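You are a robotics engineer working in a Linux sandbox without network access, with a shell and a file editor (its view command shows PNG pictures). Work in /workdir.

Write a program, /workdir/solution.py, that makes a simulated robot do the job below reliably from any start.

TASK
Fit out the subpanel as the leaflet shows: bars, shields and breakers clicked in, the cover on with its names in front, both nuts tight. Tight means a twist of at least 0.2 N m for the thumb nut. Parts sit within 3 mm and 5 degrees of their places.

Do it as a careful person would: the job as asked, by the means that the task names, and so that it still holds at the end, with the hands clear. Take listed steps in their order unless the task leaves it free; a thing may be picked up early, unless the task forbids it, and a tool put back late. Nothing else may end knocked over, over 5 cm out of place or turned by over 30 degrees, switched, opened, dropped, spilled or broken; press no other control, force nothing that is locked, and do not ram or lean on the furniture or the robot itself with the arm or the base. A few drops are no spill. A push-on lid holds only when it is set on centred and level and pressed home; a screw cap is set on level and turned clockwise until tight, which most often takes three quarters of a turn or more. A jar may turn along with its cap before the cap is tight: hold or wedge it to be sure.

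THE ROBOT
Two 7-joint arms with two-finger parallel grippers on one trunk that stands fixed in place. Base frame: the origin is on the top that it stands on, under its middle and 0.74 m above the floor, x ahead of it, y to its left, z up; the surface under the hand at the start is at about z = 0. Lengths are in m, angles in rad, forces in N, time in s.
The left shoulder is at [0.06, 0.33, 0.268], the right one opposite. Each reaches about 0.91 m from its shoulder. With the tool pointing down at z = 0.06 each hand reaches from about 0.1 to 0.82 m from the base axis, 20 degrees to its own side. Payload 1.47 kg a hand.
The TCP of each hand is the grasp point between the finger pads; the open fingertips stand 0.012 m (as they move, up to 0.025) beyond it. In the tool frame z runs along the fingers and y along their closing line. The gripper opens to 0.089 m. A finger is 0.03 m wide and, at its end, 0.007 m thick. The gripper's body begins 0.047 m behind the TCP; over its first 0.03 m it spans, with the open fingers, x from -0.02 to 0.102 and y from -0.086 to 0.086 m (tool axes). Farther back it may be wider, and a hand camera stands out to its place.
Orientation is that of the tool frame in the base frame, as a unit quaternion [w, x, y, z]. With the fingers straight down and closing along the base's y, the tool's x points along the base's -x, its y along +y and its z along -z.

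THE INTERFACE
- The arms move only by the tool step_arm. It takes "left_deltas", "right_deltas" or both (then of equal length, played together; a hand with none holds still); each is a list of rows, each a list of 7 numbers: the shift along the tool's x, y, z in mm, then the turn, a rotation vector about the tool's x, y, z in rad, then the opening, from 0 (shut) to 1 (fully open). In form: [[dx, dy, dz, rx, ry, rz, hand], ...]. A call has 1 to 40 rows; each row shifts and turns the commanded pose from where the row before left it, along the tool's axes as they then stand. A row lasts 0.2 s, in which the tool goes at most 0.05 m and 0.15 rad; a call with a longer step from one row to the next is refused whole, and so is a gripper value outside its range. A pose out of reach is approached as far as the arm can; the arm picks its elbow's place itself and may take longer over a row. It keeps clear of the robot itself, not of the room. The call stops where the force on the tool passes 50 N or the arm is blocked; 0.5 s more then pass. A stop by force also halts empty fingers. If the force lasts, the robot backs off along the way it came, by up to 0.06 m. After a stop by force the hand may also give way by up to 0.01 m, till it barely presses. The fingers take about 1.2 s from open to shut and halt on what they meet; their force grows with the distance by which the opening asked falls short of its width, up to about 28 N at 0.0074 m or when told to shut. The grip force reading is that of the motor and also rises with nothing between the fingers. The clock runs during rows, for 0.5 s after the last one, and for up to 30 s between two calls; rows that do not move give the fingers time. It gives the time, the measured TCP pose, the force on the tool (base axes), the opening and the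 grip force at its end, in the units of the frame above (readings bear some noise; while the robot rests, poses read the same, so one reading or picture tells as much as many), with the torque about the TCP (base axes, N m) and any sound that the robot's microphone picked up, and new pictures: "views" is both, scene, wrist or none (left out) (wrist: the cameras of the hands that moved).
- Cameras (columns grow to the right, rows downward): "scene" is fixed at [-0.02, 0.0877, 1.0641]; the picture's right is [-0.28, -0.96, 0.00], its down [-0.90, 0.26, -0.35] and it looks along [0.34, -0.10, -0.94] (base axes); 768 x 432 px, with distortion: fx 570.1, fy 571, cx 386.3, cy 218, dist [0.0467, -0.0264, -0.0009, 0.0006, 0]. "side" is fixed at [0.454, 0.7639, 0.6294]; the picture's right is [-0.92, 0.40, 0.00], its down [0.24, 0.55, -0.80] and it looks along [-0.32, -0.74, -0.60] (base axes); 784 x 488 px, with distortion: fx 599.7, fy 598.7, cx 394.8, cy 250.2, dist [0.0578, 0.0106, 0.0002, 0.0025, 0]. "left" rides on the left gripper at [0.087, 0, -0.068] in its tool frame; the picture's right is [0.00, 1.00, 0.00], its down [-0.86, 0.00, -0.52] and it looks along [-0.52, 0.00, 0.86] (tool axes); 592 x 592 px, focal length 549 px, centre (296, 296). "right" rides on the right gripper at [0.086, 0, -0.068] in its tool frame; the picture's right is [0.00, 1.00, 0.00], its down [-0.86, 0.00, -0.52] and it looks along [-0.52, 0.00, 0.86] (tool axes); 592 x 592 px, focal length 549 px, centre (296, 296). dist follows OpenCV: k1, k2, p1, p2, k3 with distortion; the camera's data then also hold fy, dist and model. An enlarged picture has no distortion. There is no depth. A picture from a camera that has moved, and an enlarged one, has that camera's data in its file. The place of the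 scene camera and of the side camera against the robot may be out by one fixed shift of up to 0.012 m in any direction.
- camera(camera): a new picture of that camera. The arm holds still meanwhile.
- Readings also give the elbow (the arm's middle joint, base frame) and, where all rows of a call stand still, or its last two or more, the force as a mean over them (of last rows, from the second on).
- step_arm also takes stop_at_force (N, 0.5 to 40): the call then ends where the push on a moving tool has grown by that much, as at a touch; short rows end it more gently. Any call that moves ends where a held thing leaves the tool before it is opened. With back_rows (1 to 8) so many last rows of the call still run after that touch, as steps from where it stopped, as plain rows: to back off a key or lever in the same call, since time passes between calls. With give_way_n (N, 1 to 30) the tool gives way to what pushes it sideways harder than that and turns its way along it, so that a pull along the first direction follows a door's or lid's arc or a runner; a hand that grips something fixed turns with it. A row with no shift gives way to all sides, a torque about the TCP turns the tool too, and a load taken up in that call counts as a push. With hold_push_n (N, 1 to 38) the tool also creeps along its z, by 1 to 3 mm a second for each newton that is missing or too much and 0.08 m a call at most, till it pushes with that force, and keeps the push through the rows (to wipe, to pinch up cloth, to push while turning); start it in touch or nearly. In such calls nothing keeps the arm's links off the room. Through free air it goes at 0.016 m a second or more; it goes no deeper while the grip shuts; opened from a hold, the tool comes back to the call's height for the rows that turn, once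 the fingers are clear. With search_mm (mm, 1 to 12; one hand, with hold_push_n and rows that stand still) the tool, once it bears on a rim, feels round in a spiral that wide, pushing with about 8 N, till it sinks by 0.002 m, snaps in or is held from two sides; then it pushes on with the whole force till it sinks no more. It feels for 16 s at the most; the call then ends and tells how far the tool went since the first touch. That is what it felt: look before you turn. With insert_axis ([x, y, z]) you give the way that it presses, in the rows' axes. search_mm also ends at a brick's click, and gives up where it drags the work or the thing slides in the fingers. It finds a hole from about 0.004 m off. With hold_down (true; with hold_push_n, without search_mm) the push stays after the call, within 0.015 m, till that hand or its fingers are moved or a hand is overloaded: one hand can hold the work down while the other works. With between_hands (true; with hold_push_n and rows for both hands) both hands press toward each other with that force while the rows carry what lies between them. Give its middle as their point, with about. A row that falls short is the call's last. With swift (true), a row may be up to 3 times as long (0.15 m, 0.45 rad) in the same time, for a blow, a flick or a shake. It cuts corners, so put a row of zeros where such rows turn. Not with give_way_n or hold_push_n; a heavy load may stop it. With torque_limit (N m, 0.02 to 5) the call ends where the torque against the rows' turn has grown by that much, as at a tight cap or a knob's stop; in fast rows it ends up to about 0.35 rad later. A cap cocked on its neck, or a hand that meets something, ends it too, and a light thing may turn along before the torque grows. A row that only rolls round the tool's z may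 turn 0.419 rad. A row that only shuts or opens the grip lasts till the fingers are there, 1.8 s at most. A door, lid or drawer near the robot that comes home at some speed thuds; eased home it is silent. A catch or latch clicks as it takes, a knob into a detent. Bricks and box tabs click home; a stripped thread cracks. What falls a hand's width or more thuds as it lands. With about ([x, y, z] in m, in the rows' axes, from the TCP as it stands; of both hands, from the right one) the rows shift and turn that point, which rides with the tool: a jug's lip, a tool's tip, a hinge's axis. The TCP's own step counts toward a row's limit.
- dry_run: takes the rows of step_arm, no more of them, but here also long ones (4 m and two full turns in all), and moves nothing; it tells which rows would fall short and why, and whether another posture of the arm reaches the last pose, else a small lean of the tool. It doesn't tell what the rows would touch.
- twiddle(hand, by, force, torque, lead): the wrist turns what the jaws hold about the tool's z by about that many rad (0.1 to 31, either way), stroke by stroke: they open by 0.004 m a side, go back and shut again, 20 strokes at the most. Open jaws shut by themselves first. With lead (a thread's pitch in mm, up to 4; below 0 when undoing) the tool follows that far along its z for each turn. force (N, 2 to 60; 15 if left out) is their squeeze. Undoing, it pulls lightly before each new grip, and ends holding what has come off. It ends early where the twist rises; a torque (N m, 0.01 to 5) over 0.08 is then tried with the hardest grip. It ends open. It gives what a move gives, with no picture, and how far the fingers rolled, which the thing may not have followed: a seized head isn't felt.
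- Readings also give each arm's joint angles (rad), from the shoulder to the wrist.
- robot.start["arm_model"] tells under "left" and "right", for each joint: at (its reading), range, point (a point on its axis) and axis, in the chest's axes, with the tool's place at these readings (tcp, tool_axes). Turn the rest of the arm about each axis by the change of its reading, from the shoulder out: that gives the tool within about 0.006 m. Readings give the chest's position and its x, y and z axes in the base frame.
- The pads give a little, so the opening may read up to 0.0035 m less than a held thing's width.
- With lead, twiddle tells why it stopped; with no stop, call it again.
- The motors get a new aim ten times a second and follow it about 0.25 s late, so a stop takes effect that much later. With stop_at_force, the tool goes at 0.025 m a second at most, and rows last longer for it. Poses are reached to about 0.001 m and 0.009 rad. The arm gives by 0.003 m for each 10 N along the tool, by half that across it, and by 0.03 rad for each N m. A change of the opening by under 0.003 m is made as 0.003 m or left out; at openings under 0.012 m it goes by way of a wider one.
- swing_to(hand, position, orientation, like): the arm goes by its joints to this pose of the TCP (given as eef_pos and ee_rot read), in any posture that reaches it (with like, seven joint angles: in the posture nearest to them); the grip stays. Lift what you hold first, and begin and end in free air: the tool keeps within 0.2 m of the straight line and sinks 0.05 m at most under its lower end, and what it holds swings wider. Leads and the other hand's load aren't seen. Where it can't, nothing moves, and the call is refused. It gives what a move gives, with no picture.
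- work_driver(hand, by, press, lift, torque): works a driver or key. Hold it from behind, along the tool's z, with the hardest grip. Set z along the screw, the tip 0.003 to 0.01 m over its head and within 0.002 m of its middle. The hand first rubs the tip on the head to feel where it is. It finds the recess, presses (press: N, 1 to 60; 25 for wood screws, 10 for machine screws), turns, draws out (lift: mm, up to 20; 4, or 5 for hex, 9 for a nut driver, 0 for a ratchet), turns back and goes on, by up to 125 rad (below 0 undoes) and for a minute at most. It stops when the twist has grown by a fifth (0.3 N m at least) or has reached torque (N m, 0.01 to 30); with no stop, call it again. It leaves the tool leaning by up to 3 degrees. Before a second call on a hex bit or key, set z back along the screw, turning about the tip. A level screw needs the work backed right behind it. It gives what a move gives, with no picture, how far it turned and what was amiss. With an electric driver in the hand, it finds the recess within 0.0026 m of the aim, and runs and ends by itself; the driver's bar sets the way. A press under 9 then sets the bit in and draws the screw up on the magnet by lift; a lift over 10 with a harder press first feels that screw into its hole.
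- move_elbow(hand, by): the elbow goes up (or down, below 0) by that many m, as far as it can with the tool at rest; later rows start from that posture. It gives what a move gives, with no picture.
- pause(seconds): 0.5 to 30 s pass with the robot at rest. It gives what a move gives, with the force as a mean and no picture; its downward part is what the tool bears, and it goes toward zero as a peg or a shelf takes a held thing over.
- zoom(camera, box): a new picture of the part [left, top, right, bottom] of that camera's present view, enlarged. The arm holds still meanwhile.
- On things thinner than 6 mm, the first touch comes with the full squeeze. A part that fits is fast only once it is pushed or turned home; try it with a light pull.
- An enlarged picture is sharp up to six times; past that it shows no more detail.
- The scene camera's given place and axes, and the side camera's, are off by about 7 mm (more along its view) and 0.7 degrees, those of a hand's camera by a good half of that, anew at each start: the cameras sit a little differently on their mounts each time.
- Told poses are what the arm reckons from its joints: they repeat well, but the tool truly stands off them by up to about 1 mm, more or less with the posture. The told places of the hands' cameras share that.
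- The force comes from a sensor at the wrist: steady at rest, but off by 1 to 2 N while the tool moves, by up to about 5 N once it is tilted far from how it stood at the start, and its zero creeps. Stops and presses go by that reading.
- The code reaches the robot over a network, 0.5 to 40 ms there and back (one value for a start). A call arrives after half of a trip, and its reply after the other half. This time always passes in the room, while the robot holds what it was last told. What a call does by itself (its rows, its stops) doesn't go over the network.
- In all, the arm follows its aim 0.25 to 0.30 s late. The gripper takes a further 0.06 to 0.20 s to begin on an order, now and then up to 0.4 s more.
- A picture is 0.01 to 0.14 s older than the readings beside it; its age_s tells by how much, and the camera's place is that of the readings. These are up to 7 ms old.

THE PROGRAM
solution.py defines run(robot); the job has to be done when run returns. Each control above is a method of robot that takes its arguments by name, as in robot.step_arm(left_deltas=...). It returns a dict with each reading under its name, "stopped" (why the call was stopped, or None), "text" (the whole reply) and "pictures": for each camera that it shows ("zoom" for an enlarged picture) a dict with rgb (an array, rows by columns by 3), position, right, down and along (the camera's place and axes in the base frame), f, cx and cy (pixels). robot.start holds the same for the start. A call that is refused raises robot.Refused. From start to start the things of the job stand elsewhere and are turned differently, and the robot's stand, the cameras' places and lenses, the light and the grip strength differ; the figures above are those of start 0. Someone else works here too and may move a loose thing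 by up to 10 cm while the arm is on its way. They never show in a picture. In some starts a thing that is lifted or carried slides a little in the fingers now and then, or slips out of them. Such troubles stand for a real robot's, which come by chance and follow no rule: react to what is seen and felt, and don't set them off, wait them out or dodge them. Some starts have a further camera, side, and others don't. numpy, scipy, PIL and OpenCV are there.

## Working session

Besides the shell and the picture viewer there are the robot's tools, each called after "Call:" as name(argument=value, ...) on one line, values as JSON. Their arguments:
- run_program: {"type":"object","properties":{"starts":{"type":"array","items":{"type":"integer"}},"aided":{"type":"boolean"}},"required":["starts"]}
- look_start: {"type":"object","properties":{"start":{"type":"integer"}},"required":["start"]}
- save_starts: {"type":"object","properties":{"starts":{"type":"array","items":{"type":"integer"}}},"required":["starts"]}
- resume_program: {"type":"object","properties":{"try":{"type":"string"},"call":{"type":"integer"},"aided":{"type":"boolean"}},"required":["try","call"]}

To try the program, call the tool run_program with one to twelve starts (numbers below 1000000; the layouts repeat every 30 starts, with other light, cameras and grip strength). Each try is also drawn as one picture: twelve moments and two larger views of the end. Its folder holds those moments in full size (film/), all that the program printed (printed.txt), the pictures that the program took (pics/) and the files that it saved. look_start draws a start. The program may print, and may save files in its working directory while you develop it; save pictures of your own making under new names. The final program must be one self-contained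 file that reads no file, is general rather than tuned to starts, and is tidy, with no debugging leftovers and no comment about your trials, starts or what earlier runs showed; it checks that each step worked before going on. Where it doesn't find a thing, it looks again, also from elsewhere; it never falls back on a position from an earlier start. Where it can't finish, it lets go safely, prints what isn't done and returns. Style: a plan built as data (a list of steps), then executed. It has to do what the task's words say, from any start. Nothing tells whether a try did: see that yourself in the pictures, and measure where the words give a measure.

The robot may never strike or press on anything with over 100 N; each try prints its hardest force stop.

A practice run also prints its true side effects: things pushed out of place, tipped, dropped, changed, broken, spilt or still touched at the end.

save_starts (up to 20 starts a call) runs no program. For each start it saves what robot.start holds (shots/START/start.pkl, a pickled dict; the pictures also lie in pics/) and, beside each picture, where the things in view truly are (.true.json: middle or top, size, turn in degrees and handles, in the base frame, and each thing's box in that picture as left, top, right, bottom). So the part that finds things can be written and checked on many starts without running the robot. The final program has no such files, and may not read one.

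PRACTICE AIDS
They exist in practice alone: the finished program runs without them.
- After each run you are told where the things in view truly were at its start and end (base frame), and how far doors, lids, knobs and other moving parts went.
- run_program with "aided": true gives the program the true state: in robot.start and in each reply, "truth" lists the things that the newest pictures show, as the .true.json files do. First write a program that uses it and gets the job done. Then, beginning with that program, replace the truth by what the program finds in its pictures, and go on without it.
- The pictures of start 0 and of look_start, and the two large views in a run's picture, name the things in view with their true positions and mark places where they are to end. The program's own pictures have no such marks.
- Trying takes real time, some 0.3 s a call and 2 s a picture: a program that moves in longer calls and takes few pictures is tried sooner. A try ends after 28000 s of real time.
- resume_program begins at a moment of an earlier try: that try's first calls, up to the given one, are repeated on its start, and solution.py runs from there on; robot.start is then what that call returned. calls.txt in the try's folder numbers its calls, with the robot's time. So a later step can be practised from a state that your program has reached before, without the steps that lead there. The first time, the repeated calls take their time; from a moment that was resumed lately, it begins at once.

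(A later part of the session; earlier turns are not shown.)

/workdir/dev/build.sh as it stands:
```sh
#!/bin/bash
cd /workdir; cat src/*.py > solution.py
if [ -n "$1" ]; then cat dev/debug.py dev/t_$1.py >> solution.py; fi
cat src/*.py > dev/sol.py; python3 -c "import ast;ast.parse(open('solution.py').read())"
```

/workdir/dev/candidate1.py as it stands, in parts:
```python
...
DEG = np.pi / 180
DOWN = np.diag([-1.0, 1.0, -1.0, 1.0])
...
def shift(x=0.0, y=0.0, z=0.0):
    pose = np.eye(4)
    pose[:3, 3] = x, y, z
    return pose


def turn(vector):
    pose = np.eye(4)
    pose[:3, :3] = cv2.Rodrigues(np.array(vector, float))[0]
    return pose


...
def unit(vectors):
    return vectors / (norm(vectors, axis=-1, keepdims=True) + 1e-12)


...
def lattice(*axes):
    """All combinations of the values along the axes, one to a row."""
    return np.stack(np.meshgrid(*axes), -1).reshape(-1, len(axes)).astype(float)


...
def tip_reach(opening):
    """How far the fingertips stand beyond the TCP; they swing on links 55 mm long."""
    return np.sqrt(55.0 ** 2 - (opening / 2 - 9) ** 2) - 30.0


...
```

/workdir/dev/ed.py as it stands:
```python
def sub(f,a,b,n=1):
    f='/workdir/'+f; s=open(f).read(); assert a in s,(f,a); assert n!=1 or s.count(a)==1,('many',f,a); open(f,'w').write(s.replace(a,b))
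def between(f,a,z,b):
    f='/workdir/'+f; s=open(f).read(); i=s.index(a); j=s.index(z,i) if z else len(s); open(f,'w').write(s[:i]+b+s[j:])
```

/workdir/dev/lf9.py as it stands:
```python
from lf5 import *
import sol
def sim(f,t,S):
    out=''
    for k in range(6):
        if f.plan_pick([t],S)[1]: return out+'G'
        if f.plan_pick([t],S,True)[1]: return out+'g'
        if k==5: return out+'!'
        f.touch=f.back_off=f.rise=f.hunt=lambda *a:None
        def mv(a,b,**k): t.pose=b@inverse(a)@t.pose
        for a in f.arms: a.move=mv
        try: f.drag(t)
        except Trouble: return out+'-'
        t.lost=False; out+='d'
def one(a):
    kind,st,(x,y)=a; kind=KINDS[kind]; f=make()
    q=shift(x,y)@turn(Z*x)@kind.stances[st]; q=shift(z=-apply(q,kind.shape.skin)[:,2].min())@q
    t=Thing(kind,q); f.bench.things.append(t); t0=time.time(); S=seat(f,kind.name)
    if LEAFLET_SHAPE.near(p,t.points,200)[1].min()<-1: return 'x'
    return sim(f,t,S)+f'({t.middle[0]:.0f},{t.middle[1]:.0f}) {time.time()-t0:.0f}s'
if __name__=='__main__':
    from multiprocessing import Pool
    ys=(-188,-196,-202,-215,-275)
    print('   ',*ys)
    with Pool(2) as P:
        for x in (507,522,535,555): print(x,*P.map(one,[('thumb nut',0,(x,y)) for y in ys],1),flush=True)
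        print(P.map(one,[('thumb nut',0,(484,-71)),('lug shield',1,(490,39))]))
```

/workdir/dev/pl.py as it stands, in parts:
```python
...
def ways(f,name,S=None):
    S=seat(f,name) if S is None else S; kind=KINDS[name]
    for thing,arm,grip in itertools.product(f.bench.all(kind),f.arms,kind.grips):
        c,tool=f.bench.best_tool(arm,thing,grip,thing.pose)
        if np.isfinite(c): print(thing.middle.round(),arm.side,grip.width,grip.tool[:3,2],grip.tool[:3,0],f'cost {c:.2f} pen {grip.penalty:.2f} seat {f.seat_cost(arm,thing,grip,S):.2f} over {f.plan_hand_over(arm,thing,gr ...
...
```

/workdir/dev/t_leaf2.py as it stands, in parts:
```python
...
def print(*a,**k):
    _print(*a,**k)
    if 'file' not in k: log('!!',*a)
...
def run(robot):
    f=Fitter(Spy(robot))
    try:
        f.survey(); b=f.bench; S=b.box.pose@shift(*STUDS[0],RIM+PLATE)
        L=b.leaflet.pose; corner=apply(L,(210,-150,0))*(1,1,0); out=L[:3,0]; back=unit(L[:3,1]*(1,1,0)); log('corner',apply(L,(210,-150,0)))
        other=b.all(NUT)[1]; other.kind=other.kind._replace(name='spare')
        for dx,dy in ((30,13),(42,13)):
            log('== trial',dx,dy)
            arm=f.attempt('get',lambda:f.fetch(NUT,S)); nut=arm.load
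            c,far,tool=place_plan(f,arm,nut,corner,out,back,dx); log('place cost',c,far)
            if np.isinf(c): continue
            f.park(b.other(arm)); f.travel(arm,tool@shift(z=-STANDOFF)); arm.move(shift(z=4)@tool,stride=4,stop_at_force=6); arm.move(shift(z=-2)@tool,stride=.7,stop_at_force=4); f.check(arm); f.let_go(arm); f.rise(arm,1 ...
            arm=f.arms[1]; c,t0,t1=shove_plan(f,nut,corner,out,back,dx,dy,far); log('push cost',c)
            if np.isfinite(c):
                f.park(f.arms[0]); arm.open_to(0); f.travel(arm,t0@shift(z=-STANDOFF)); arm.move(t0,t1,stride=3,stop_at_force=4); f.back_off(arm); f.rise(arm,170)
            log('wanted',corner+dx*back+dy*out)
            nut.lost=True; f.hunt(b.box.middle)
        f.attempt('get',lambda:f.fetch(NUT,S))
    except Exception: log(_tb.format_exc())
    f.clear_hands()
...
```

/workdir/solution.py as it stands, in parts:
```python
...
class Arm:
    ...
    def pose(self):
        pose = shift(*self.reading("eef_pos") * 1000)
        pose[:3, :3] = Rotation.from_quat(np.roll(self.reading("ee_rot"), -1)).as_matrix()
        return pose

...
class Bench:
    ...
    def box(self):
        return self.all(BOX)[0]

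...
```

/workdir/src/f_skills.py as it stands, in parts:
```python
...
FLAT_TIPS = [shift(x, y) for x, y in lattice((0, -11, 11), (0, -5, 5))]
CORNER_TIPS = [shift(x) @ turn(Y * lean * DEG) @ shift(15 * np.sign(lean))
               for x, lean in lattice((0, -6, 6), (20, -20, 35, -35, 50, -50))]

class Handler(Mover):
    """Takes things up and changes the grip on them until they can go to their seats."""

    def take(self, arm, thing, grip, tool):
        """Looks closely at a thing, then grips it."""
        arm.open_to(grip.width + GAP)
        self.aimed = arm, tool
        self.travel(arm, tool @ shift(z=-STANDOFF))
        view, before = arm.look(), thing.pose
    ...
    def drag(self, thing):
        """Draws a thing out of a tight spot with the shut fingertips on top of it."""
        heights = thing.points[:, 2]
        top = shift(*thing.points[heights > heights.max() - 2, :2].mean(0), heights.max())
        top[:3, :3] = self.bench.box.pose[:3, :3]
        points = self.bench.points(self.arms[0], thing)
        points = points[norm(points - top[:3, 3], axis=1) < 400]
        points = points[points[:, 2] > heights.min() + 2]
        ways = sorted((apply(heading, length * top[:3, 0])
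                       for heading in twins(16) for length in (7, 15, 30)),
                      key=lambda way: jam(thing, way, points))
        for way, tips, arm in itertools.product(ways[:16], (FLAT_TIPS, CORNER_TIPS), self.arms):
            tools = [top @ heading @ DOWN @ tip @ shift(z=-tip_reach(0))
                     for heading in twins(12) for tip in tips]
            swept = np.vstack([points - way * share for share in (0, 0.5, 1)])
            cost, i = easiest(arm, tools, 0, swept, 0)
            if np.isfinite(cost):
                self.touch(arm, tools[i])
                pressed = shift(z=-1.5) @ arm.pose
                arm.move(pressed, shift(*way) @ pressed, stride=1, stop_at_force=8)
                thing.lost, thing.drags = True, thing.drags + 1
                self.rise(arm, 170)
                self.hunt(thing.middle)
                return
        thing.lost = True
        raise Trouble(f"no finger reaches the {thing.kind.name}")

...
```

Call:
run_program(starts=[264330,23], aided=true)

```text
start 264330: the program ran to its end; ended at 168 s after 78 calls; force stops 0; side effects: none; picture: runs/042_start264330/film.png
truly, at the start (base frame, m): subpanel box middle [0.326, 0.021, 0.036], turned 13.0 degrees; panel cover middle [0.345, 0.278, 0.037], turned -93.0 degrees; neutral bar middle [0.187, 0.237, 0.015], turned 97.0 degrees; ground bar middle [0.204, 0.342, 0.02], turned -93.0 degrees; lug shield middle [0.198, -0.187, 0.019], turned -90.0 degrees; lug shield middle [0.198, -0.247, 0.019], turned -90.0 degrees; thirty amp breaker middle [0.393, -0.245, 0.039], turned -90.0 degrees; twenty amp breaker middle [0.281, -0.307, 0.039], turned -90.0 degrees; fifteen amp breaker middle [0.382, -0.373, 0.021],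 turned 101.0 degrees; fifteen amp breaker middle [0.28, -0.183, 0.039], turned -90.0 degrees; twenty amp breaker middle [0.38, -0.172, 0.021], turned 76.0 degrees; thirty amp breaker middle [0.28, -0.245, 0.039], turned -90.0 degrees; twenty amp breaker middle [0.394, -0.307, 0.039], turned -90.0 degrees; fifteen amp breaker middle [0.281, -0.369, 0.039], turned -90.0 degrees; thumb nut middle [0.199, -0.307, 0.017], turned -90.0 degrees; thumb nut middle [0.199, -0.367, 0.017], turned -90.0 degrees
truly, at the end (base frame, m): subpanel box middle [0.326, 0.021, 0.036], turned 13.0 degrees; panel cover middle [0.345, 0.278, 0.037], turned -93.0 degrees; neutral bar middle [0.187, 0.237, 0.015], turned 97.0 degrees; ground bar middle [0.204, 0.342, 0.02], turned -93.0 degrees; lug shield middle [0.198, -0.187, 0.019], turned -90.0 degrees; lug shield middle [0.198, -0.247, 0.019], turned -90.0 degrees; thirty amp breaker middle [0.393, -0.245, 0.039], turned -90.0 degrees; twenty amp breaker middle [0.281, -0.307, 0.039], turned -90.0 degrees; fifteen amp breaker middle [0.382, -0.373, 0.021], turned 101.0 degrees; fifteen amp breaker middle [0.28, -0.183, 0.039], turned -90.0 degrees; twenty amp breaker middle [0.38, -0.172, 0.021], turned 76.0 degrees; thirty amp breaker middle [0.28, -0.245, 0.039], turned -90.0 degrees; twenty amp breaker middle [0.394, -0.307, 0.039], turned -90.0 degrees; fifteen amp breaker middle [0.281, -0.369, 0.039], turned -90.0 degrees; thumb nut middle [0.199, -0.307, 0.017], turned -90.0 degrees; thumb nut middle [0.199, -0.367, 0.017], turned -90.0 degrees

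start 23: the program ran to its end; ended at 133 s after 60 calls; force stops 0; side effects: none; picture: runs/042_start23/film.png
truly, at the start (base frame, m): subpanel box middle [0.315, 0.02, 0.036], turned -83.0 degrees; panel cover middle [0.356, 0.308, 0.037], turned -87.0 degrees; neutral bar middle [0.195, 0.252, 0.015], turned 47.0 degrees; ground bar middle [0.208, 0.355, 0.02], turned -87.0 degrees; lug shield middle [0.212, -0.207, 0.019], turned -86.0 degrees; lug shield middle [0.216, -0.267, 0.019], turned -86.0 degrees; thirty amp breaker middle [0.411, -0.253, 0.039], turned -86.0 degrees; twenty amp breaker middle [0.302, -0.322, 0.039], turned -86.0 degrees; fifteen amp breaker middle [0.419, -0.377, 0.039], turned -86.0 degrees; fifteen amp breaker middle [0.294, -0.199, 0.039], turned -86.0 degrees; twenty amp breaker middle [0.406, -0.191, 0.039], turned -86.0 degrees; thirty amp breaker middle [0.298, -0.261, 0.039], turned -86.0 degrees; twenty amp breaker middle [0.415, -0.315, 0.039], turned -86.0 degrees; fifteen amp breaker middle [0.306, -0.384, 0.039], turned -86.0 degrees; thumb nut middle [0.22, -0.327, 0.017], turned -86.0 degrees; thumb nut middle [0.226, -0.404, 0.017], turned 5.0 degrees
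truly, at the end (base frame, m): subpanel box middle [0.315, 0.02, 0.036], turned -83.0 degrees; panel cover middle [0.356, 0.308, 0.037], turned -87.0 degrees; neutral bar middle [0.195, 0.252, 0.015], turned 47.0 degrees; ground bar middle [0.208, 0.355, 0.02], turned -87.0 degrees; lug shield middle [0.212, -0.207, 0.019], turned -86.0 degrees; lug shield middle [0.216, -0.267, 0.019], turned -86.0 degrees; thirty amp breaker middle [0.411, -0.253, 0.039], turned -86.0 degrees; twenty amp breaker middle [0.302, -0.322, 0.039], turned -86.0 degrees; fifteen amp breaker middle [0.419, -0.377, 0.039], turned -86.0 degrees; fifteen amp breaker middle [0.294, -0.199, 0.039], turned -86.0 degrees; twenty amp breaker middle [0.406, -0.191, 0.039], turned -86.0 degrees; thirty amp breaker middle [0.298, -0.261, 0.039], turned -86.0 degrees; twenty amp breaker middle [0.415, -0.315, 0.039], turned -86.0 degrees; fifteen amp breaker middle [0.306, -0.384, 0.039], turned -86.0 degrees; thumb nut middle [0.22, -0.327, 0.017], turned -86.0 degrees; thumb nut middle [0.226, -0.404, 0.017], turned 5.0 degrees
```

```bash
cd /workdir; cp dev/candidate1.py solution.py; n=$(ls runs | tail -1 | cut -c1-3); for d in runs/$n*; do echo "## $d"; sed -n '/^corner/,$p' $d/log.txt | grep -E "==|cost|take|!!|found|missing|Error|  File|drag|under" | sed 's/ M\[.*{/ {/; s/  */ /g' | cut -c1-110; done
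```

```text
## runs/042_start23
## runs/042_start264330
```

```bash
cd /workdir; grep -A14 Traceback runs/042_start23/log.txt | cut -c1-160 | head -30; cat dev/ed.py; diff dev/candidate1.py dev/sol.py
```

```text
Traceback (most recent call last):
  File "solution.py", line 2202, in run
    L=b.leaflet.pose; corner=apply(L,(210,-150,0))*(1,1,0); out=L[:3,0]; back=unit(L[:3,1]*(1,1,0)); log('corner',apply(L,(210,-150,0)))
      ^^^^^^^^^
AttributeError: 'Bench' object has no attribute 'leaflet'

  under False
  under False
  #60 swing r t133.0 p[ 170.1 -700.2  230. ] F[0.2, 0.1, 0.0] M[-0.01, 0.03, 0.0] o88.8/0.1 q[-1.27 -0.28 -0.01  2.32  0.    1.1  -0.24] {'hand': 'right'} 
def sub(f,a,b,n=1):
    f='/workdir/'+f; s=open(f).read(); assert a in s,(f,a); assert n!=1 or s.count(a)==1,('many',f,a); open(f,'w').write(s.replace(a,b))
def between(f,a,z,b):
    f='/workdir/'+f; s=open(f).read(); i=s.index(a); j=s.index(z,i) if z else len(s); open(f,'w').write(s[:i]+b+s[j:])
239c239
< PLATE, BOARD = 3.0, 9.0
---
> PLATE, BOARD, LEAFLET_FOOT = 3.0, 9.0, 5.5
893a894,900
> def stood_on_table(view, leaflet, solids):
>     """The leaflet's pose, moved along the line of sight till its foot is on the table."""
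>     foot = apply(leaflet, LEAFLET_SHAPE.low * Y)
>     guess = shift(*view.at_height(view.project(foot), LEAFLET_FOOT)[0] - foot) @ leaflet
>     return fit([view], LEAFLET_SHAPE, guess, slack(5, 3, 0.7, 1.5), solids).pose
> 
> 
1201a1209,1218
> def jam(thing, way, points):
>     """How badly a thing is hemmed in while it is drawn this way, and where that ends."""
>     gaps = [thing.shape.near(thing.pose, points - way * share, 20)[1] for share in (0.3, 0.6, 1)]
>     above = points - way - np.r_[thing.middle[:2], thing.points[:, 2].max()]
>     above = above[above[:, 2] > 0]
>     headroom = (norm(above[:, :2], axis=1) - 0.4 * above[:, 2]).min(initial=60)
>     return (ramp(gaps[-1], 20, 0).sum() + 20 * ramp(np.concatenate(gaps), 0, -3).sum()
>             - 0.3 * headroom)
> 
> 
1274a1292,1300
>     def under_leaflet(self, arm):
>         """Whether the leaning leaflet overhangs a hand or its load."""
>         (hand, tool), zenith = arm.solid, 1e5 * Z
>         points = apply(tool, hand.skin)
>         if arm.load:
>             points = np.vstack([points, arm.load.points])
>         return any(leaflet.shape.cast(leaflet.pose, zenith, points - zenith, 1.5)[0].min() < 1
>                    for leaflet in self.all(LEAFLET))
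> 
1424a1451,1452
>         if self.bench.under_leaflet(arm):
>             self.back_off(arm)
1427a1456,1458
>     def back_off(self, arm):
>         self.move(arm, arm.pose @ shift(z=-STANDOFF), stride=20)
> 
1507a1539,1541
>         leaflet = bench.all(LEAFLET)[0]
>         leaflet.pose = fit(bench.views, leaflet.shape, leaflet.pose, slack(7, 7, 0.7, 1.5),
>                            bench.solids(leaflet)).pose
1544a1579
>                 pose = stood_on_table(view, pose, self.bench.solids())
1579a1615,1617
> FLAT_TIPS = [shift(x, y) for x, y in lattice((0, -11, 11), (0, -5, 5))]
> CORNER_TIPS = [shift(x) @ turn(Y * lean * DEG) @ shift(15 * np.sign(lean))
>                for x, lean in lattice((0, -6, 6), (20, -20, 35, -35, 50, -50))]
1621c1659
<         self.move(arm, arm.pose @ shift(z=-STANDOFF), stride=20)
---
>         self.back_off(arm)
1726,1727d1763
<         tools = [top @ heading @ DOWN @ shift(*offset) for heading in twins(12)
<                  for offset in lattice((0, -11, 11), (0, -5, 5), -tip_reach(0))]
1729c1765
<         points = points[norm(points - top[:3, 3], axis=1) < 250]
---
>         points = points[norm(points - top[:3, 3], axis=1) < 400]
1731,1736d1766
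< 
<         def jam(way):
<             gaps = [thing.shape.near(thing.pose, points - way * share, 20)[1]
<                     for share in (0.3, 0.6, 1)]
<             return ramp(gaps[-1], 20, 0).sum() + 20 * ramp(np.concatenate(gaps), 0, -3).sum()
< 
1738,1739c1768,1772
<                        for heading in twins(16) for length in (7, 15, 30)), key=jam)
<         for way, arm in itertools.product(ways[:8], self.arms):
---
>                        for heading in twins(16) for length in (7, 15, 30)),
>                       key=lambda way: jam(thing, way, points))
>         for way, tips, arm in itertools.product(ways[:16], (FLAT_TIPS, CORNER_TIPS), self.arms):
>             tools = [top @ heading @ DOWN @ tip @ shift(z=-tip_reach(0))
>                      for heading in twins(12) for tip in tips]
1746d1778
<                 self.rise(arm, 170)
1747a1780
>                 self.rise(arm, 170)
1749a1783
>         thing.lost = True
1757,1758c1791,1792
<         self.travel(arm, shift(z=STANDOFF) @ tool)
<         return (arm.move(shift(z=5) @ tool, stride=4, stop_at_force=6)
---
>         self.travel(arm, tool @ shift(z=-STANDOFF))
>         return (arm.move(tool @ shift(z=-5), stride=4, stop_at_force=6)
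1795c1829,1836
<         if arm.move(shift(z=10) @ arm.pose, stride=2, stop_at_force=9):
---
>         self.lift(arm)
>         return arm
> 
>     def lift(self, arm):
>         """Lifts the load straight up, or back along the fingers from under the leaflet."""
>         start, name = arm.pose, arm.load.kind.name
>         way = -start[:3, 2] if self.bench.under_leaflet(arm) else Z
>         if arm.move(shift(*10 * way) @ start, stride=2, stop_at_force=9):
1798,1800c1839,1840
<             raise Trouble(f"the {kind.name} is stuck")
<         self.rise(arm, arm.pose[2, 3] + STANDOFF - 10)
<         return arm
---
>             raise Trouble(f"the {name} is stuck")
>         self.check(arm, arm.move(shift(*STANDOFF * way) @ start, stride=20))
```

```bash
cd /workdir/dev; sed -i 's/L=b.leaflet.pose/L=b.all(LEAFLET)[0].pose/; s/a:log(.  under.,r)/a:r and log("  under")/' t_leaf2.py; sed -i 's/((30,13),(42,13))/((17,14),(30,13),(42,13))/' t_leaf2.py; ./build.sh leaf2
```

```text
(no output)
```

Call:
run_program(starts=[264330,27], aided=true)

```text
start 264330: the program ran to its end; ended at 818 s after 345 calls; force stops 0; side effects: none; picture: runs/043_start264330/film.png
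truly, at the start (base frame, m): subpanel box middle [0.326, 0.021, 0.036], turned 13.0 degrees; panel cover middle [0.345, 0.278, 0.037], turned -93.0 degrees; neutral bar middle [0.187, 0.237, 0.015], turned 97.0 degrees; ground bar middle [0.204, 0.342, 0.02], turned -93.0 degrees; lug shield middle [0.198, -0.187, 0.019], turned -90.0 degrees; lug shield middle [0.198, -0.247, 0.019], turned -90.0 degrees; thirty amp breaker middle [0.393, -0.245, 0.039], turned -90.0 degrees; twenty amp breaker middle [0.281, -0.307, 0.039], turned -90.0 degrees; fifteen amp breaker middle [0.382, -0.373, 0.021], turned 101.0 degrees; fifteen amp breaker middle [0.28, -0.183, 0.039], turned -90.0 degrees; twenty amp breaker middle [0.38, -0.172, 0.021], turned 76.0 degrees; thirty amp breaker middle [0.28, -0.245, 0.039], turned -90.0 degrees; twenty amp breaker middle [0.394, -0.307, 0.039], turned -90.0 degrees; fifteen amp breaker middle [0.281, -0.369, 0.039], turned -90.0 degrees; thumb nut middle [0.199, -0.307, 0.017], turned -90.0 degrees; thumb nut middle [0.199, -0.367, 0.017], turned -90.0 degrees
truly, at the end (base frame, m): subpanel box middle [0.326, 0.021, 0.036], turned 13.0 degrees; panel cover middle [0.345, 0.278, 0.037], turned -93.0 degrees; neutral bar middle [0.187, 0.237, 0.015], turned 97.0 degrees; ground bar middle [0.204, 0.342, 0.02], turned -93.0 degrees; lug shield middle [0.198, -0.187, 0.019], turned -90.0 degrees; lug shield middle [0.198, -0.247, 0.019], turned -90.0 degrees; thirty amp breaker middle [0.393, -0.245, 0.039], turned -90.0 degrees; twenty amp breaker middle [0.281, -0.307, 0.039], turned -90.0 degrees; fifteen amp breaker middle [0.382, -0.373, 0.021], turned 101.0 degrees; fifteen amp breaker middle [0.28, -0.183, 0.039],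 turned -90.0 degrees; twenty amp breaker middle [0.38, -0.172, 0.021], turned 76.0 degrees; thirty amp breaker middle [0.28, -0.245, 0.039], turned -90.0 degrees; twenty amp breaker middle [0.394, -0.307, 0.039], turned -90.0 degrees; fifteen amp breaker middle [0.281, -0.369, 0.039], turned -90.0 degrees; thumb nut middle [0.199, -0.307, 0.017], turned -90.0 degrees; thumb nut middle [0.536, -0.194, 0.008], turned 102.0 degrees
get: no grip reaches the thumb nut
get: no grip reaches the thumb nut
get: no grip reaches the thumb nut
get: no grip reaches the thumb nut
get: no grip reaches the thumb nut
get: no grip reaches the thumb nut
get: no grip reaches the thumb nut
get: no grip reaches the thumb nut

start 27: the program ran to its end; ended at 171 s after 74 calls; force stops 0; side effects: none; picture: runs/043_start27/film.png
truly, at the start (base frame, m): subpanel box middle [0.315, 0.111, 0.036], turned 26.0 degrees; panel cover middle [0.326, 0.406, 0.037], turned -87.0 degrees; neutral bar middle [0.184, 0.344, 0.02], turned -87.0 degrees; ground bar middle [0.185, 0.472, 0.015], turned 143.0 degrees; lug shield middle [0.199, -0.094, 0.019], turned -86.0 degrees; lug shield middle [0.207, -0.163, 0.019], turned -80.0 degrees; thirty amp breaker middle [0.398, -0.139, 0.039], turned -86.0 degrees; twenty amp breaker middle [0.29, -0.209, 0.039], turned -86.0 degrees; fifteen amp breaker middle [0.407, -0.262, 0.039], turned -86.0 degrees; fifteen amp breaker middle [0.281, -0.085, 0.039], turned -86.0 degrees; twenty amp breaker middle [0.393, -0.077, 0.039], turned -86.0 degrees; thirty amp breaker middle [0.285, -0.147, 0.039], turned -86.0 degrees; twenty amp breaker middle [0.402, -0.2, 0.039], turned -86.0 degrees; fifteen amp breaker middle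 [0.294, -0.27, 0.039], turned -86.0 degrees; thumb nut middle [0.208, -0.213, 0.017], turned -86.0 degrees; thumb nut middle [0.212, -0.273, 0.017], turned -86.0 degrees
truly, at the end (base frame, m): subpanel box middle [0.315, 0.111, 0.036], turned 26.0 degrees; panel cover middle [0.326, 0.406, 0.037], turned -87.0 degrees; neutral bar middle [0.184, 0.344, 0.02], turned -87.0 degrees; ground bar middle [0.185, 0.472, 0.015], turned 143.0 degrees; lug shield middle [0.199, -0.094, 0.019], turned -86.0 degrees; lug shield middle [0.207, -0.163, 0.019], turned -80.0 degrees; thirty amp breaker middle [0.398, -0.139, 0.039], turned -86.0 degrees; twenty amp breaker middle [0.29, -0.209, 0.039], turned -86.0 degrees; fifteen amp breaker middle [0.407, -0.262, 0.039], turned -86.0 degrees; fifteen amp breaker middle [0.281, -0.085, 0.039], turned -86.0 degrees; twenty amp breaker middle [0.393, -0.077, 0.039], turned -86.0 degrees; thirty amp breaker middle [0.285, -0.147, 0.039], turned -86.0 degrees; twenty amp breaker middle [0.402, -0.2, 0.039], turned -86.0 degrees; fifteen amp breaker middle [0.294, -0.27, 0.039], turned -86.0 degrees; thumb nut middle [0.208, -0.213, 0.017], turned -86.0 degrees; thumb nut middle [0.319, -0.439, 0.008], turned -95.0 degrees
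```

```bash
cd /workdir; cp dev/candidate1.py solution.py; n=$(ls runs | tail -1 | cut -c1-3); for d in runs/$n*; do echo "## $d"; grep -c Traceback $d/log.txt; sed -n '/^corner/,$p' $d/log.txt | grep -E "==|cost|take|!!|found|missing|Error|  File|drag|under" | sed 's/ M\[.*{/ {/; s/  */ /g' | cut -c1-110; done
```

```text
## runs/043_start264330
1
== trial 17 14
 take right thumb nut [ 200. -367. 18.] w 25.999999999992404 dir [ 0.41 0. -0.91] cpu 48
place cost 0.8836073330395564 35
push cost 1.0403888738196936
 found thumb nut [ 508. -200.5 8.8] ERR [ 1. -1.5 0.8] tilt 0/0
== trial 30 13
 take right thumb nut [ 508. -200. 9.] w 25.999999999992404 dir [-0.41 0. -0.91] cpu 79
 under
place cost 2.5286229283326462 35
push cost 1.6980892662388452
 found thumb nut [ 521.6 -201.8 9.4] ERR [ 0.6 -0.8 1.4] tilt 0/0
== trial 42 13
 drag [ 522. -202. 9.]
 found thumb nut [ 525.4 -200.1 8.8] ERR [ 1.4 -0.1 0.8] tilt 0/0
 drag [ 525. -200. 9.]
 found thumb nut [ 528.8 -197.9 8.6] ERR [0.8 0.1 0.6] tilt 0/0
 drag [ 529. -198. 9.]
 found thumb nut [ 532.5 -196.3 8.2] ERR [ 0.5 -0.3 0.2] tilt 0/0
 drag [ 533. -196. 8.]
 found thumb nut [ 534.3 -195. 8.8] ERR [ 1.3 -0. 0.8] tilt 0/0
 drag [ 534. -195. 9.]
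 found thumb nut [ 536.7 -194.3 9.2] ERR [ 0.7 -0.3 1.2] tilt 0/0
!! get: no grip reaches the thumb nut
!! get: no grip reaches the thumb nut
!! get: no grip reaches the thumb nut
!! get: no grip reaches the thumb nut
!! get: no grip reaches the thumb nut
!! get: no grip reaches the thumb nut
!! get: no grip reaches the thumb nut
!! get: no grip reaches the thumb nut
 File "solution.py", line 2206, in run
 File "solution.py", line 2047, in attempt
## runs/043_start27
0
== trial 17 14
 take right thumb nut [ 213. -273. 16.] w 25.999999999992404 dir [ 0.41 0. -0.91] cpu 50
place cost inf 65
== trial 30 13
place cost inf 65
== trial 42 13
place cost inf 65
```

```bash
cd /workdir; grep -A12 " drag" runs/043_start264330/log.txt | grep -E "drag|step_" | sed 's/ M\[[^]]*\]//; s/ q\[[^]]*\]//; s/  */ /g' | cut -c1-170 | head -24; echo; grep -A12 " drag" runs/041_start264330/log.txt | grep -E "drag|step_" | sed 's/ M\[[^]]*\]//; s/ q\[[^]]*\]//; s/  */ /g' | cut -c1-170 | head -9
```

```text
 drag [ 522. -202. 9.]
 #195 step_ l t450.4 p[170.2 699.9 229.8] F[-0.2, 0.5, 0.2] o0.0/22.4 
 #198 step_ l t457.5 p[ 474.5 -212. 103.2] F[-0.1, 0.3, -0.1] o0.0/23.0 
 #199 step_ l t462.3 p[ 510.4 -204.5 49.5] F[0.0, 0.2, 0.0] o0.0/22.5 {'stop_at_force': 6} 
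 #200 step_ l t465.5 p[ 513.6 -204. 44.9] F[0.1, -0.2, 0.5] o0.0/21.7 {'stop_at_force': 3} {'stopped': 'stopped in row 13 (left hand): touch'}
 #201 step_ l t472.5 p[ 488.5 -221.2 41.6] F[-0.1, 0.8, -0.2] o0.0/22.6 {'stop_at_force': 8} 
 #202 step_ l t474.5 p[ 488. -221.3 169.6] F[-0.4, 0.6, -0.4] o0.0/22.9 
 #203 step_ l t477.4 p[ 437.2 -135.7 190.2] F[-0.5, 0.6, -0.2] o0.0/22.6 
 drag [ 525. -200. 9.]
 #213 step_ r t501.1 p[ 448.9 -177.6 348.2] F[0.2, -0.6, 0.5] o88.8/0.1 
 #218 step_ l t512.7 p[ 478.5 -211.1 102.3] F[-0.3, 0.6, -0.2] o0.0/22.6 
 #219 step_ l t516.7 p[ 515.7 -202.3 50.5] F[-0.6, 0.3, -0.1] o0.0/22.7 {'stop_at_force': 6} 
 #220 step_ l t519.9 p[ 517.3 -202.6 44.6] F[-0.1, -0.1, 0.6] o0.0/21.8 {'stop_at_force': 3} {'stopped': 'stopped in row 13 (left hand): touch'}
 #221 step_ l t526.9 p[ 491.7 -220.6 41.9] F[-0.2, 0.8, -0.1] o0.0/22.9 {'stop_at_force': 8} 
 #222 step_ l t528.9 p[ 492.4 -220.4 168.9] F[-0.2, 0.6, -0.6] o0.0/22.6 
 #223 step_ l t531.8 p[ 440.5 -135.6 189.3] F[0.1, 0.5, 0.0] o0.0/22.7 
 drag [ 529. -198. 9.]
 #233 step_ r t556.1 p[ 450. -177.5 348.4] F[0.3, -0.8, 0.5] o88.3/0.0 
 #238 step_ l t567.6 p[ 482.1 -209. 102.5] F[-0.1, 0.2, 0.1] o0.0/22.9 
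 #239 step_ l t571.6 p[ 518. -200.1 49.6] F[0.0, 0.4, 0.1] o0.0/23.0 {'stop_at_force': 6} 
 #240 step_ l t574.9 p[ 521.1 -199.8 44.9] F[0.0, 0.5, 0.4] o0.0/22.7 {'stop_at_force': 3} {'stopped': 'stopped in row 14 (left hand): touch'}
 #241 step_ l t581.9 p[ 496. -217.8 41.8] F[0.2, 0.6, -0.1] o0.0/22.5 {'stop_at_force': 8} 
 #242 step_ l t583.9 p[ 495.4 -217.3 170.3] F[-0.2, 0.7, -0.3] o0.0/22.4 
 #243 step_ l t586.0 p[ 442.1 -132.4 189.6] F[-0.1, 0.6, -0.3] o0.0/22.9 

 drag [ 522. -202. 10.]
 #195 step_ r t448.1 p[ 169.5 -700.1 230. ] F[0.1, 0.1, 0.4] o0.0/19.9 
 #196 step_ r t449.4 p[ 169.4 -700. 280. ] F[0.3, -0.3, 0.4] o0.0/20.9 
 #199 step_ r t454.6 p[ 476.1 -244.9 90.2] F[-0.1, 0.3, 1.5] o0.0/20.2 
 #200 step_ r t458.6 p[ 512.4 -210.9 49.3] F[-0.1, 0.0, 1.0] o0.0/20.3 {'stop_at_force': 6} 
 #201 step_ r t461.6 p[ 514.5 -209.3 43.4] F[0.1, -0.1, 1.6] o0.0/22.0 {'stop_at_force': 3} {'stopped': 'stopped in row 13 (right hand): touch'}
 #202 step_ r t468.6 p[ 543.9 -202.1 43.5] F[-2.3, -1.0, 6.7] o0.0/21.8 {'stop_at_force': 8} 
 #203 step_ r t470.0 p[ 504.1 -238.5 86.3] F[-0.3, -0.1, 1.0] o0.0/20.2 
 #204 step_ r t471.6 p[ 504.6 -237.9 170.3] F[0.2, 0.1, 1.3] o0.0/19.9 
```

```bash
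cd /workdir/dev; python3 - <<'E'
from ed import *
F='src/f_skills.py'
sub(F,'''        for way, tips, arm in itertools.product(ways[:16], (FLAT_TIPS, CORNER_TIPS), self.arms):
            tools = [top @ heading @ DOWN @ tip @ shift(z=-tip_reach(0))
                     for heading in twins(12) for tip in tips]
''','''        for way, leaning, arm in itertools.product(ways[:16], (False, True), self.arms):
            tools = dragging_tools(top, way, leaning)
''')
between(F,'FLAT_TIPS = ','class Handler','''

def dragging_tools(top, way, leaning):
    """Tool poses with the shut fingertips flat on a thing's top, or leaning on a corner.

    A corner bears behind the middle, so that the thing does not tip as it is drawn along.
    """
    tips = [shift(x, y) for x, y in lattice((0, -11, 11), (0, -5, 5))]
    if leaning:
        top = shift(*-4 * unit(way)) @ top
        tips = [turn(Y * sign * lean * DEG) @ shift(15 * sign)
                for lean, sign in lattice((20, 35, 50), (1, -1))]
    return [top @ heading @ DOWN @ tip @ shift(z=-tip_reach(0))
            for heading in twins(12) for tip in tips]


''')
E
./build.sh; cp candidate1.py ../solution.py; timeout 400 python3 lf9.py;  ./build.sh leaf2
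```

```text
    -188 -196 -202 -215 -275
507 x dG(483,-213) 3s G(507,-202) 1s G(507,-215) 1s G(507,-275) 1s
522 -(522,-188) 10s -(522,-196) 10s dG(498,-219) 3s G(522,-215) 1s G(522,-275) 1s
535 -(535,-188) 9s dG(511,-213) 3s G(535,-202) 1s G(535,-215) 1s dG(511,-292) 5s
555 -(555,-188) 8s dg(526,-203) 5s dG(526,-209) 3s dG(531,-232) 4s -(555,-275) 8s
['g(484,-71) 4s', 'g(489,30) 6s']
```

Call:
run_program(starts=[264330], aided=true)

```text
start 264330: the program ran to its end; ended at 712 s after 274 calls; force stops 0; side effects: none; picture: runs/044_start264330/film.png
truly, at the start (base frame, m): subpanel box middle [0.326, 0.021, 0.036], turned 13.0 degrees; panel cover middle [0.345, 0.278, 0.037], turned -93.0 degrees; neutral bar middle [0.187, 0.237, 0.015], turned 97.0 degrees; ground bar middle [0.204, 0.342, 0.02], turned -93.0 degrees; lug shield middle [0.198, -0.187, 0.019], turned -90.0 degrees; lug shield middle [0.198, -0.247, 0.019], turned -90.0 degrees; thirty amp breaker middle [0.393, -0.245, 0.039], turned -90.0 degrees; twenty amp breaker middle [0.281, -0.307, 0.039], turned -90.0 degrees; fifteen amp breaker middle [0.382, -0.373, 0.021], turned 101.0 degrees; fifteen amp breaker middle [0.28, -0.183, 0.039], turned -90.0 degrees; twenty amp breaker middle [0.38, -0.172, 0.021], turned 76.0 degrees; thirty amp breaker middle [0.28, -0.245, 0.039], turned -90.0 degrees; twenty amp breaker middle [0.394, -0.307, 0.039], turned -90.0 degrees; fifteen amp breaker middle [0.281, -0.369, 0.039], turned -90.0 degrees; thumb nut middle [0.199, -0.307, 0.017], turned -90.0 degrees; thumb nut middle [0.199, -0.367, 0.017], turned -90.0 degrees
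truly, at the end (base frame, m): subpanel box middle [0.326, 0.021, 0.036], turned 13.0 degrees; panel cover middle [0.345, 0.278, 0.037], turned -93.0 degrees; neutral bar middle [0.187, 0.237, 0.015], turned 97.0 degrees; ground bar middle [0.204, 0.342, 0.02], turned -93.0 degrees; lug shield middle [0.198, -0.187, 0.019], turned -90.0 degrees; lug shield middle [0.198, -0.247, 0.019], turned -90.0 degrees; thirty amp breaker middle [0.393, -0.245, 0.039], turned -90.0 degrees; twenty amp breaker middle [0.281, -0.307, 0.039], turned -90.0 degrees; fifteen amp breaker middle [0.382, -0.373, 0.021], turned 101.0 degrees; fifteen amp breaker middle [0.28, -0.183, 0.039], turned -90.0 degrees; twenty amp breaker middle [0.38, -0.172, 0.021], turned 76.0 degrees; thirty amp breaker middle [0.28, -0.245, 0.039], turned -90.0 degrees; twenty amp breaker middle [0.394, -0.307, 0.039], turned -90.0 degrees; fifteen amp breaker middle [0.281, -0.369, 0.039], turned -90.0 degrees; thumb nut middle [0.199, -0.307, 0.017], turned -90.0 degrees; thumb nut middle [0.526, -0.199, 0.008], turned 121.0 degrees
get: no finger reaches the thumb nut
get: no finger reaches the thumb nut
get: no finger reaches the thumb nut
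get: no finger reaches the thumb nut
get: no finger reaches the thumb nut
get: no finger reaches the thumb nut
get: no finger reaches the thumb nut
get: no finger reaches the thumb nut
```

```bash
cd /workdir; cp dev/candidate1.py solution.py; n=$(ls runs | tail -1 | cut -c1-3); for d in runs/$n*; do echo "## $d"; grep -c Traceback $d/log.txt; sed -n '/^corner/,$p' $d/log.txt | grep -E "==|cost|take|!!|found|missing|Error|  File|drag|under" | sed 's/ M\[.*{/ {/; s/  */ /g' | cut -c1-110 | uniq; done
```

```text
## runs/044_start264330
1
== trial 17 14
 take right thumb nut [ 200. -367. 18.] w 25.999999999992404 dir [ 0.41 0. -0.91] cpu 48
place cost 1.221366144248532 35
push cost 1.0554894472621346
 found thumb nut [ 506.4 -200.3 10.1] ERR [ 0.4 -0.3 2.1] tilt 0/0
== trial 30 13
 take right thumb nut [ 506. -200. 10.] w 25.999999999992404 dir [-0.41 0. -0.91] cpu 74
 under
place cost 1.3283393260355676 45
push cost 1.717843072454122
 found thumb nut [ 526.9 -203.3 4.3] ERR [ 1.9 -2.3 -3.7] tilt 0/0
== trial 42 13
 drag [ 527. -203. 4.]
 found thumb nut [ 526.9 -198.9 9.3] ERR [0.9 0.1 1.3] tilt 0/0
 drag [ 527. -199. 9.]
!! get: no finger reaches the thumb nut
 found thumb nut [ 526.8 -199. 9.9] ERR [0.8 0. 1.9] tilt 0/0
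 drag [ 527. -199. 10.]
!! get: no finger reaches the thumb nut
 found thumb nut [ 526.9 -199.1 9.8] ERR [ 0.9 -0.1 1.8] tilt 0/0
 drag [ 527. -199. 10.]
!! get: no finger reaches the thumb nut
 found thumb nut [ 526.8 -198.9 9.9] ERR [0.8 0.1 1.9] tilt 0/0
 drag [ 527. -199. 10.]
!! get: no finger reaches the thumb nut
 found thumb nut [ 526.8 -198.9 10.8] ERR [0.8 0.1 2.8] tilt 0/0
 drag [ 527. -199. 11.]
!! get: no finger reaches the thumb nut
 found thumb nut [ 526.9 -199.1 10. ] ERR [ 0.9 -0.1 2. ] tilt 0/0
 drag [ 527. -199. 10.]
!! get: no finger reaches the thumb nut
 found thumb nut [ 526.9 -198.8 8.9] ERR [0.9 0.2 0.9] tilt 0/0
 drag [ 527. -199. 9.]
!! get: no finger reaches the thumb nut
 found thumb nut [ 526.8 -198.9 9. ] ERR [0.8 0.1 1. ] tilt 0/0
 drag [ 527. -199. 9.]
!! get: no finger reaches the thumb nut
 File "solution.py", line 2216, in run
 File "solution.py", line 2057, in attempt
```

```bash
cd /workdir/dev; python3 - <<'E'
from ed import *
F='src/f_skills.py'
between(F,'def dragging_tools','class Handler','')
sub(F,'''        for way, leaning, arm in itertools.product(ways[:16], (False, True), self.arms):
            tools = dragging_tools(top, way, leaning)
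''','''        for way, arm in itertools.product(ways[:8], self.arms):
''')
sub(F,'''        top[:3, :3] = self.bench.box.pose[:3, :3]
''','''        top[:3, :3] = self.bench.box.pose[:3, :3]
        tools = [top @ heading @ DOWN @ shift(*offset) for heading in twins(12)
                 for offset in lattice((0, -11, 11), (0, -5, 5), -tip_reach(0))]
''')
E
./build.sh; cp ../solution.py candidate2.py; awk 'length>100' ../solution.py; python3 -m pyflakes ../solution.py 2>&1 | head -3; grep -n "^HAND_OVER" -A5 ../solution.py; grep -n "def drag" -A28 ../solution.py; timeout 200 python3 lf9.py; grep -nE "open\(|pickle|truth" ../solution.py
```

```text
python3.13: No module named pyflakes
1614:HAND_OVER_COST, SET_DOWN_COST = 3.0, 14.0
1615-
1616-
1617-class Handler(Mover):
1618-    """Takes things up and changes the grip on them until they can go to their seats."""
1619-
1756:    def drag(self, thing):
1757-        """Draws a thing out of a tight spot with the shut fingertips on top of it."""
1758-        heights = thing.points[:, 2]
1759-        top = shift(*thing.points[heights > heights.max() - 2, :2].mean(0), heights.max())
1760-        top[:3, :3] = self.bench.box.pose[:3, :3]
1761-        tools = [top @ heading @ DOWN @ shift(*offset) for heading in twins(12)
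1762-                 for offset in lattice((0, -11, 11), (0, -5, 5), -tip_reach(0))]
1763-        points = self.bench.points(self.arms[0], thing)
1764-        points = points[norm(points - top[:3, 3], axis=1) < 400]
1765-        points = points[points[:, 2] > heights.min() + 2]
1766-        ways = sorted((apply(heading, length * top[:3, 0])
1767-                       for heading in twins(16) for length in (7, 15, 30)),
1768-                      key=lambda way: jam(thing, way, points))
1769-        for way, arm in itertools.product(ways[:8], self.arms):
1770-            swept = np.vstack([points - way * share for share in (0, 0.5, 1)])
1771-            cost, i = easiest(arm, tools, 0, swept, 0)
1772-            if np.isfinite(cost):
1773-                self.touch(arm, tools[i])
1774-                pressed = shift(z=-1.5) @ arm.pose
1775-                arm.move(pressed, shift(*way) @ pressed, stride=1, stop_at_force=8)
1776-                thing.lost, thing.drags = True, thing.drags + 1
1777-                self.rise(arm, 170)
1778-                self.hunt(thing.middle)
1779-                return
1780-        thing.lost = True
1781-        raise Trouble(f"no finger reaches the {thing.kind.name}")
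1782-
1783-    def touch(self, arm, tool):
1784-        """Lowers the shut fingers on to something; tells whether they met it."""
    -188 -196 -202 -215 -275
507 x dG(483,-213) 3s G(507,-202) 1s G(507,-215) 1s G(507,-275) 1s
522 -(522,-188) 4s -(522,-196) 4s -(522,-202) 4s G(522,-215) 1s G(522,-275) 1s
535 -(535,-188) 4s -(535,-196) 4s G(535,-202) 1s G(535,-215) 1s -(535,-275) 4s
555 -(555,-188) 4s -(555,-196) 3s -(555,-202) 3s -(555,-215) 3s -(555,-275) 4s
['g(484,-71) 4s', 'g(489,30) 6s']
```

```bash
cd /workdir; cmp solution.py dev/candidate2.py && echo same; python3 -c "print([n%30 for n in (3000,3002,3005,3007,3009,3012,3014,3016,3019,3022,3026,3029)])"
```

```text
same
[0, 2, 5, 7, 9, 12, 14, 16, 19, 22, 26, 29]
```

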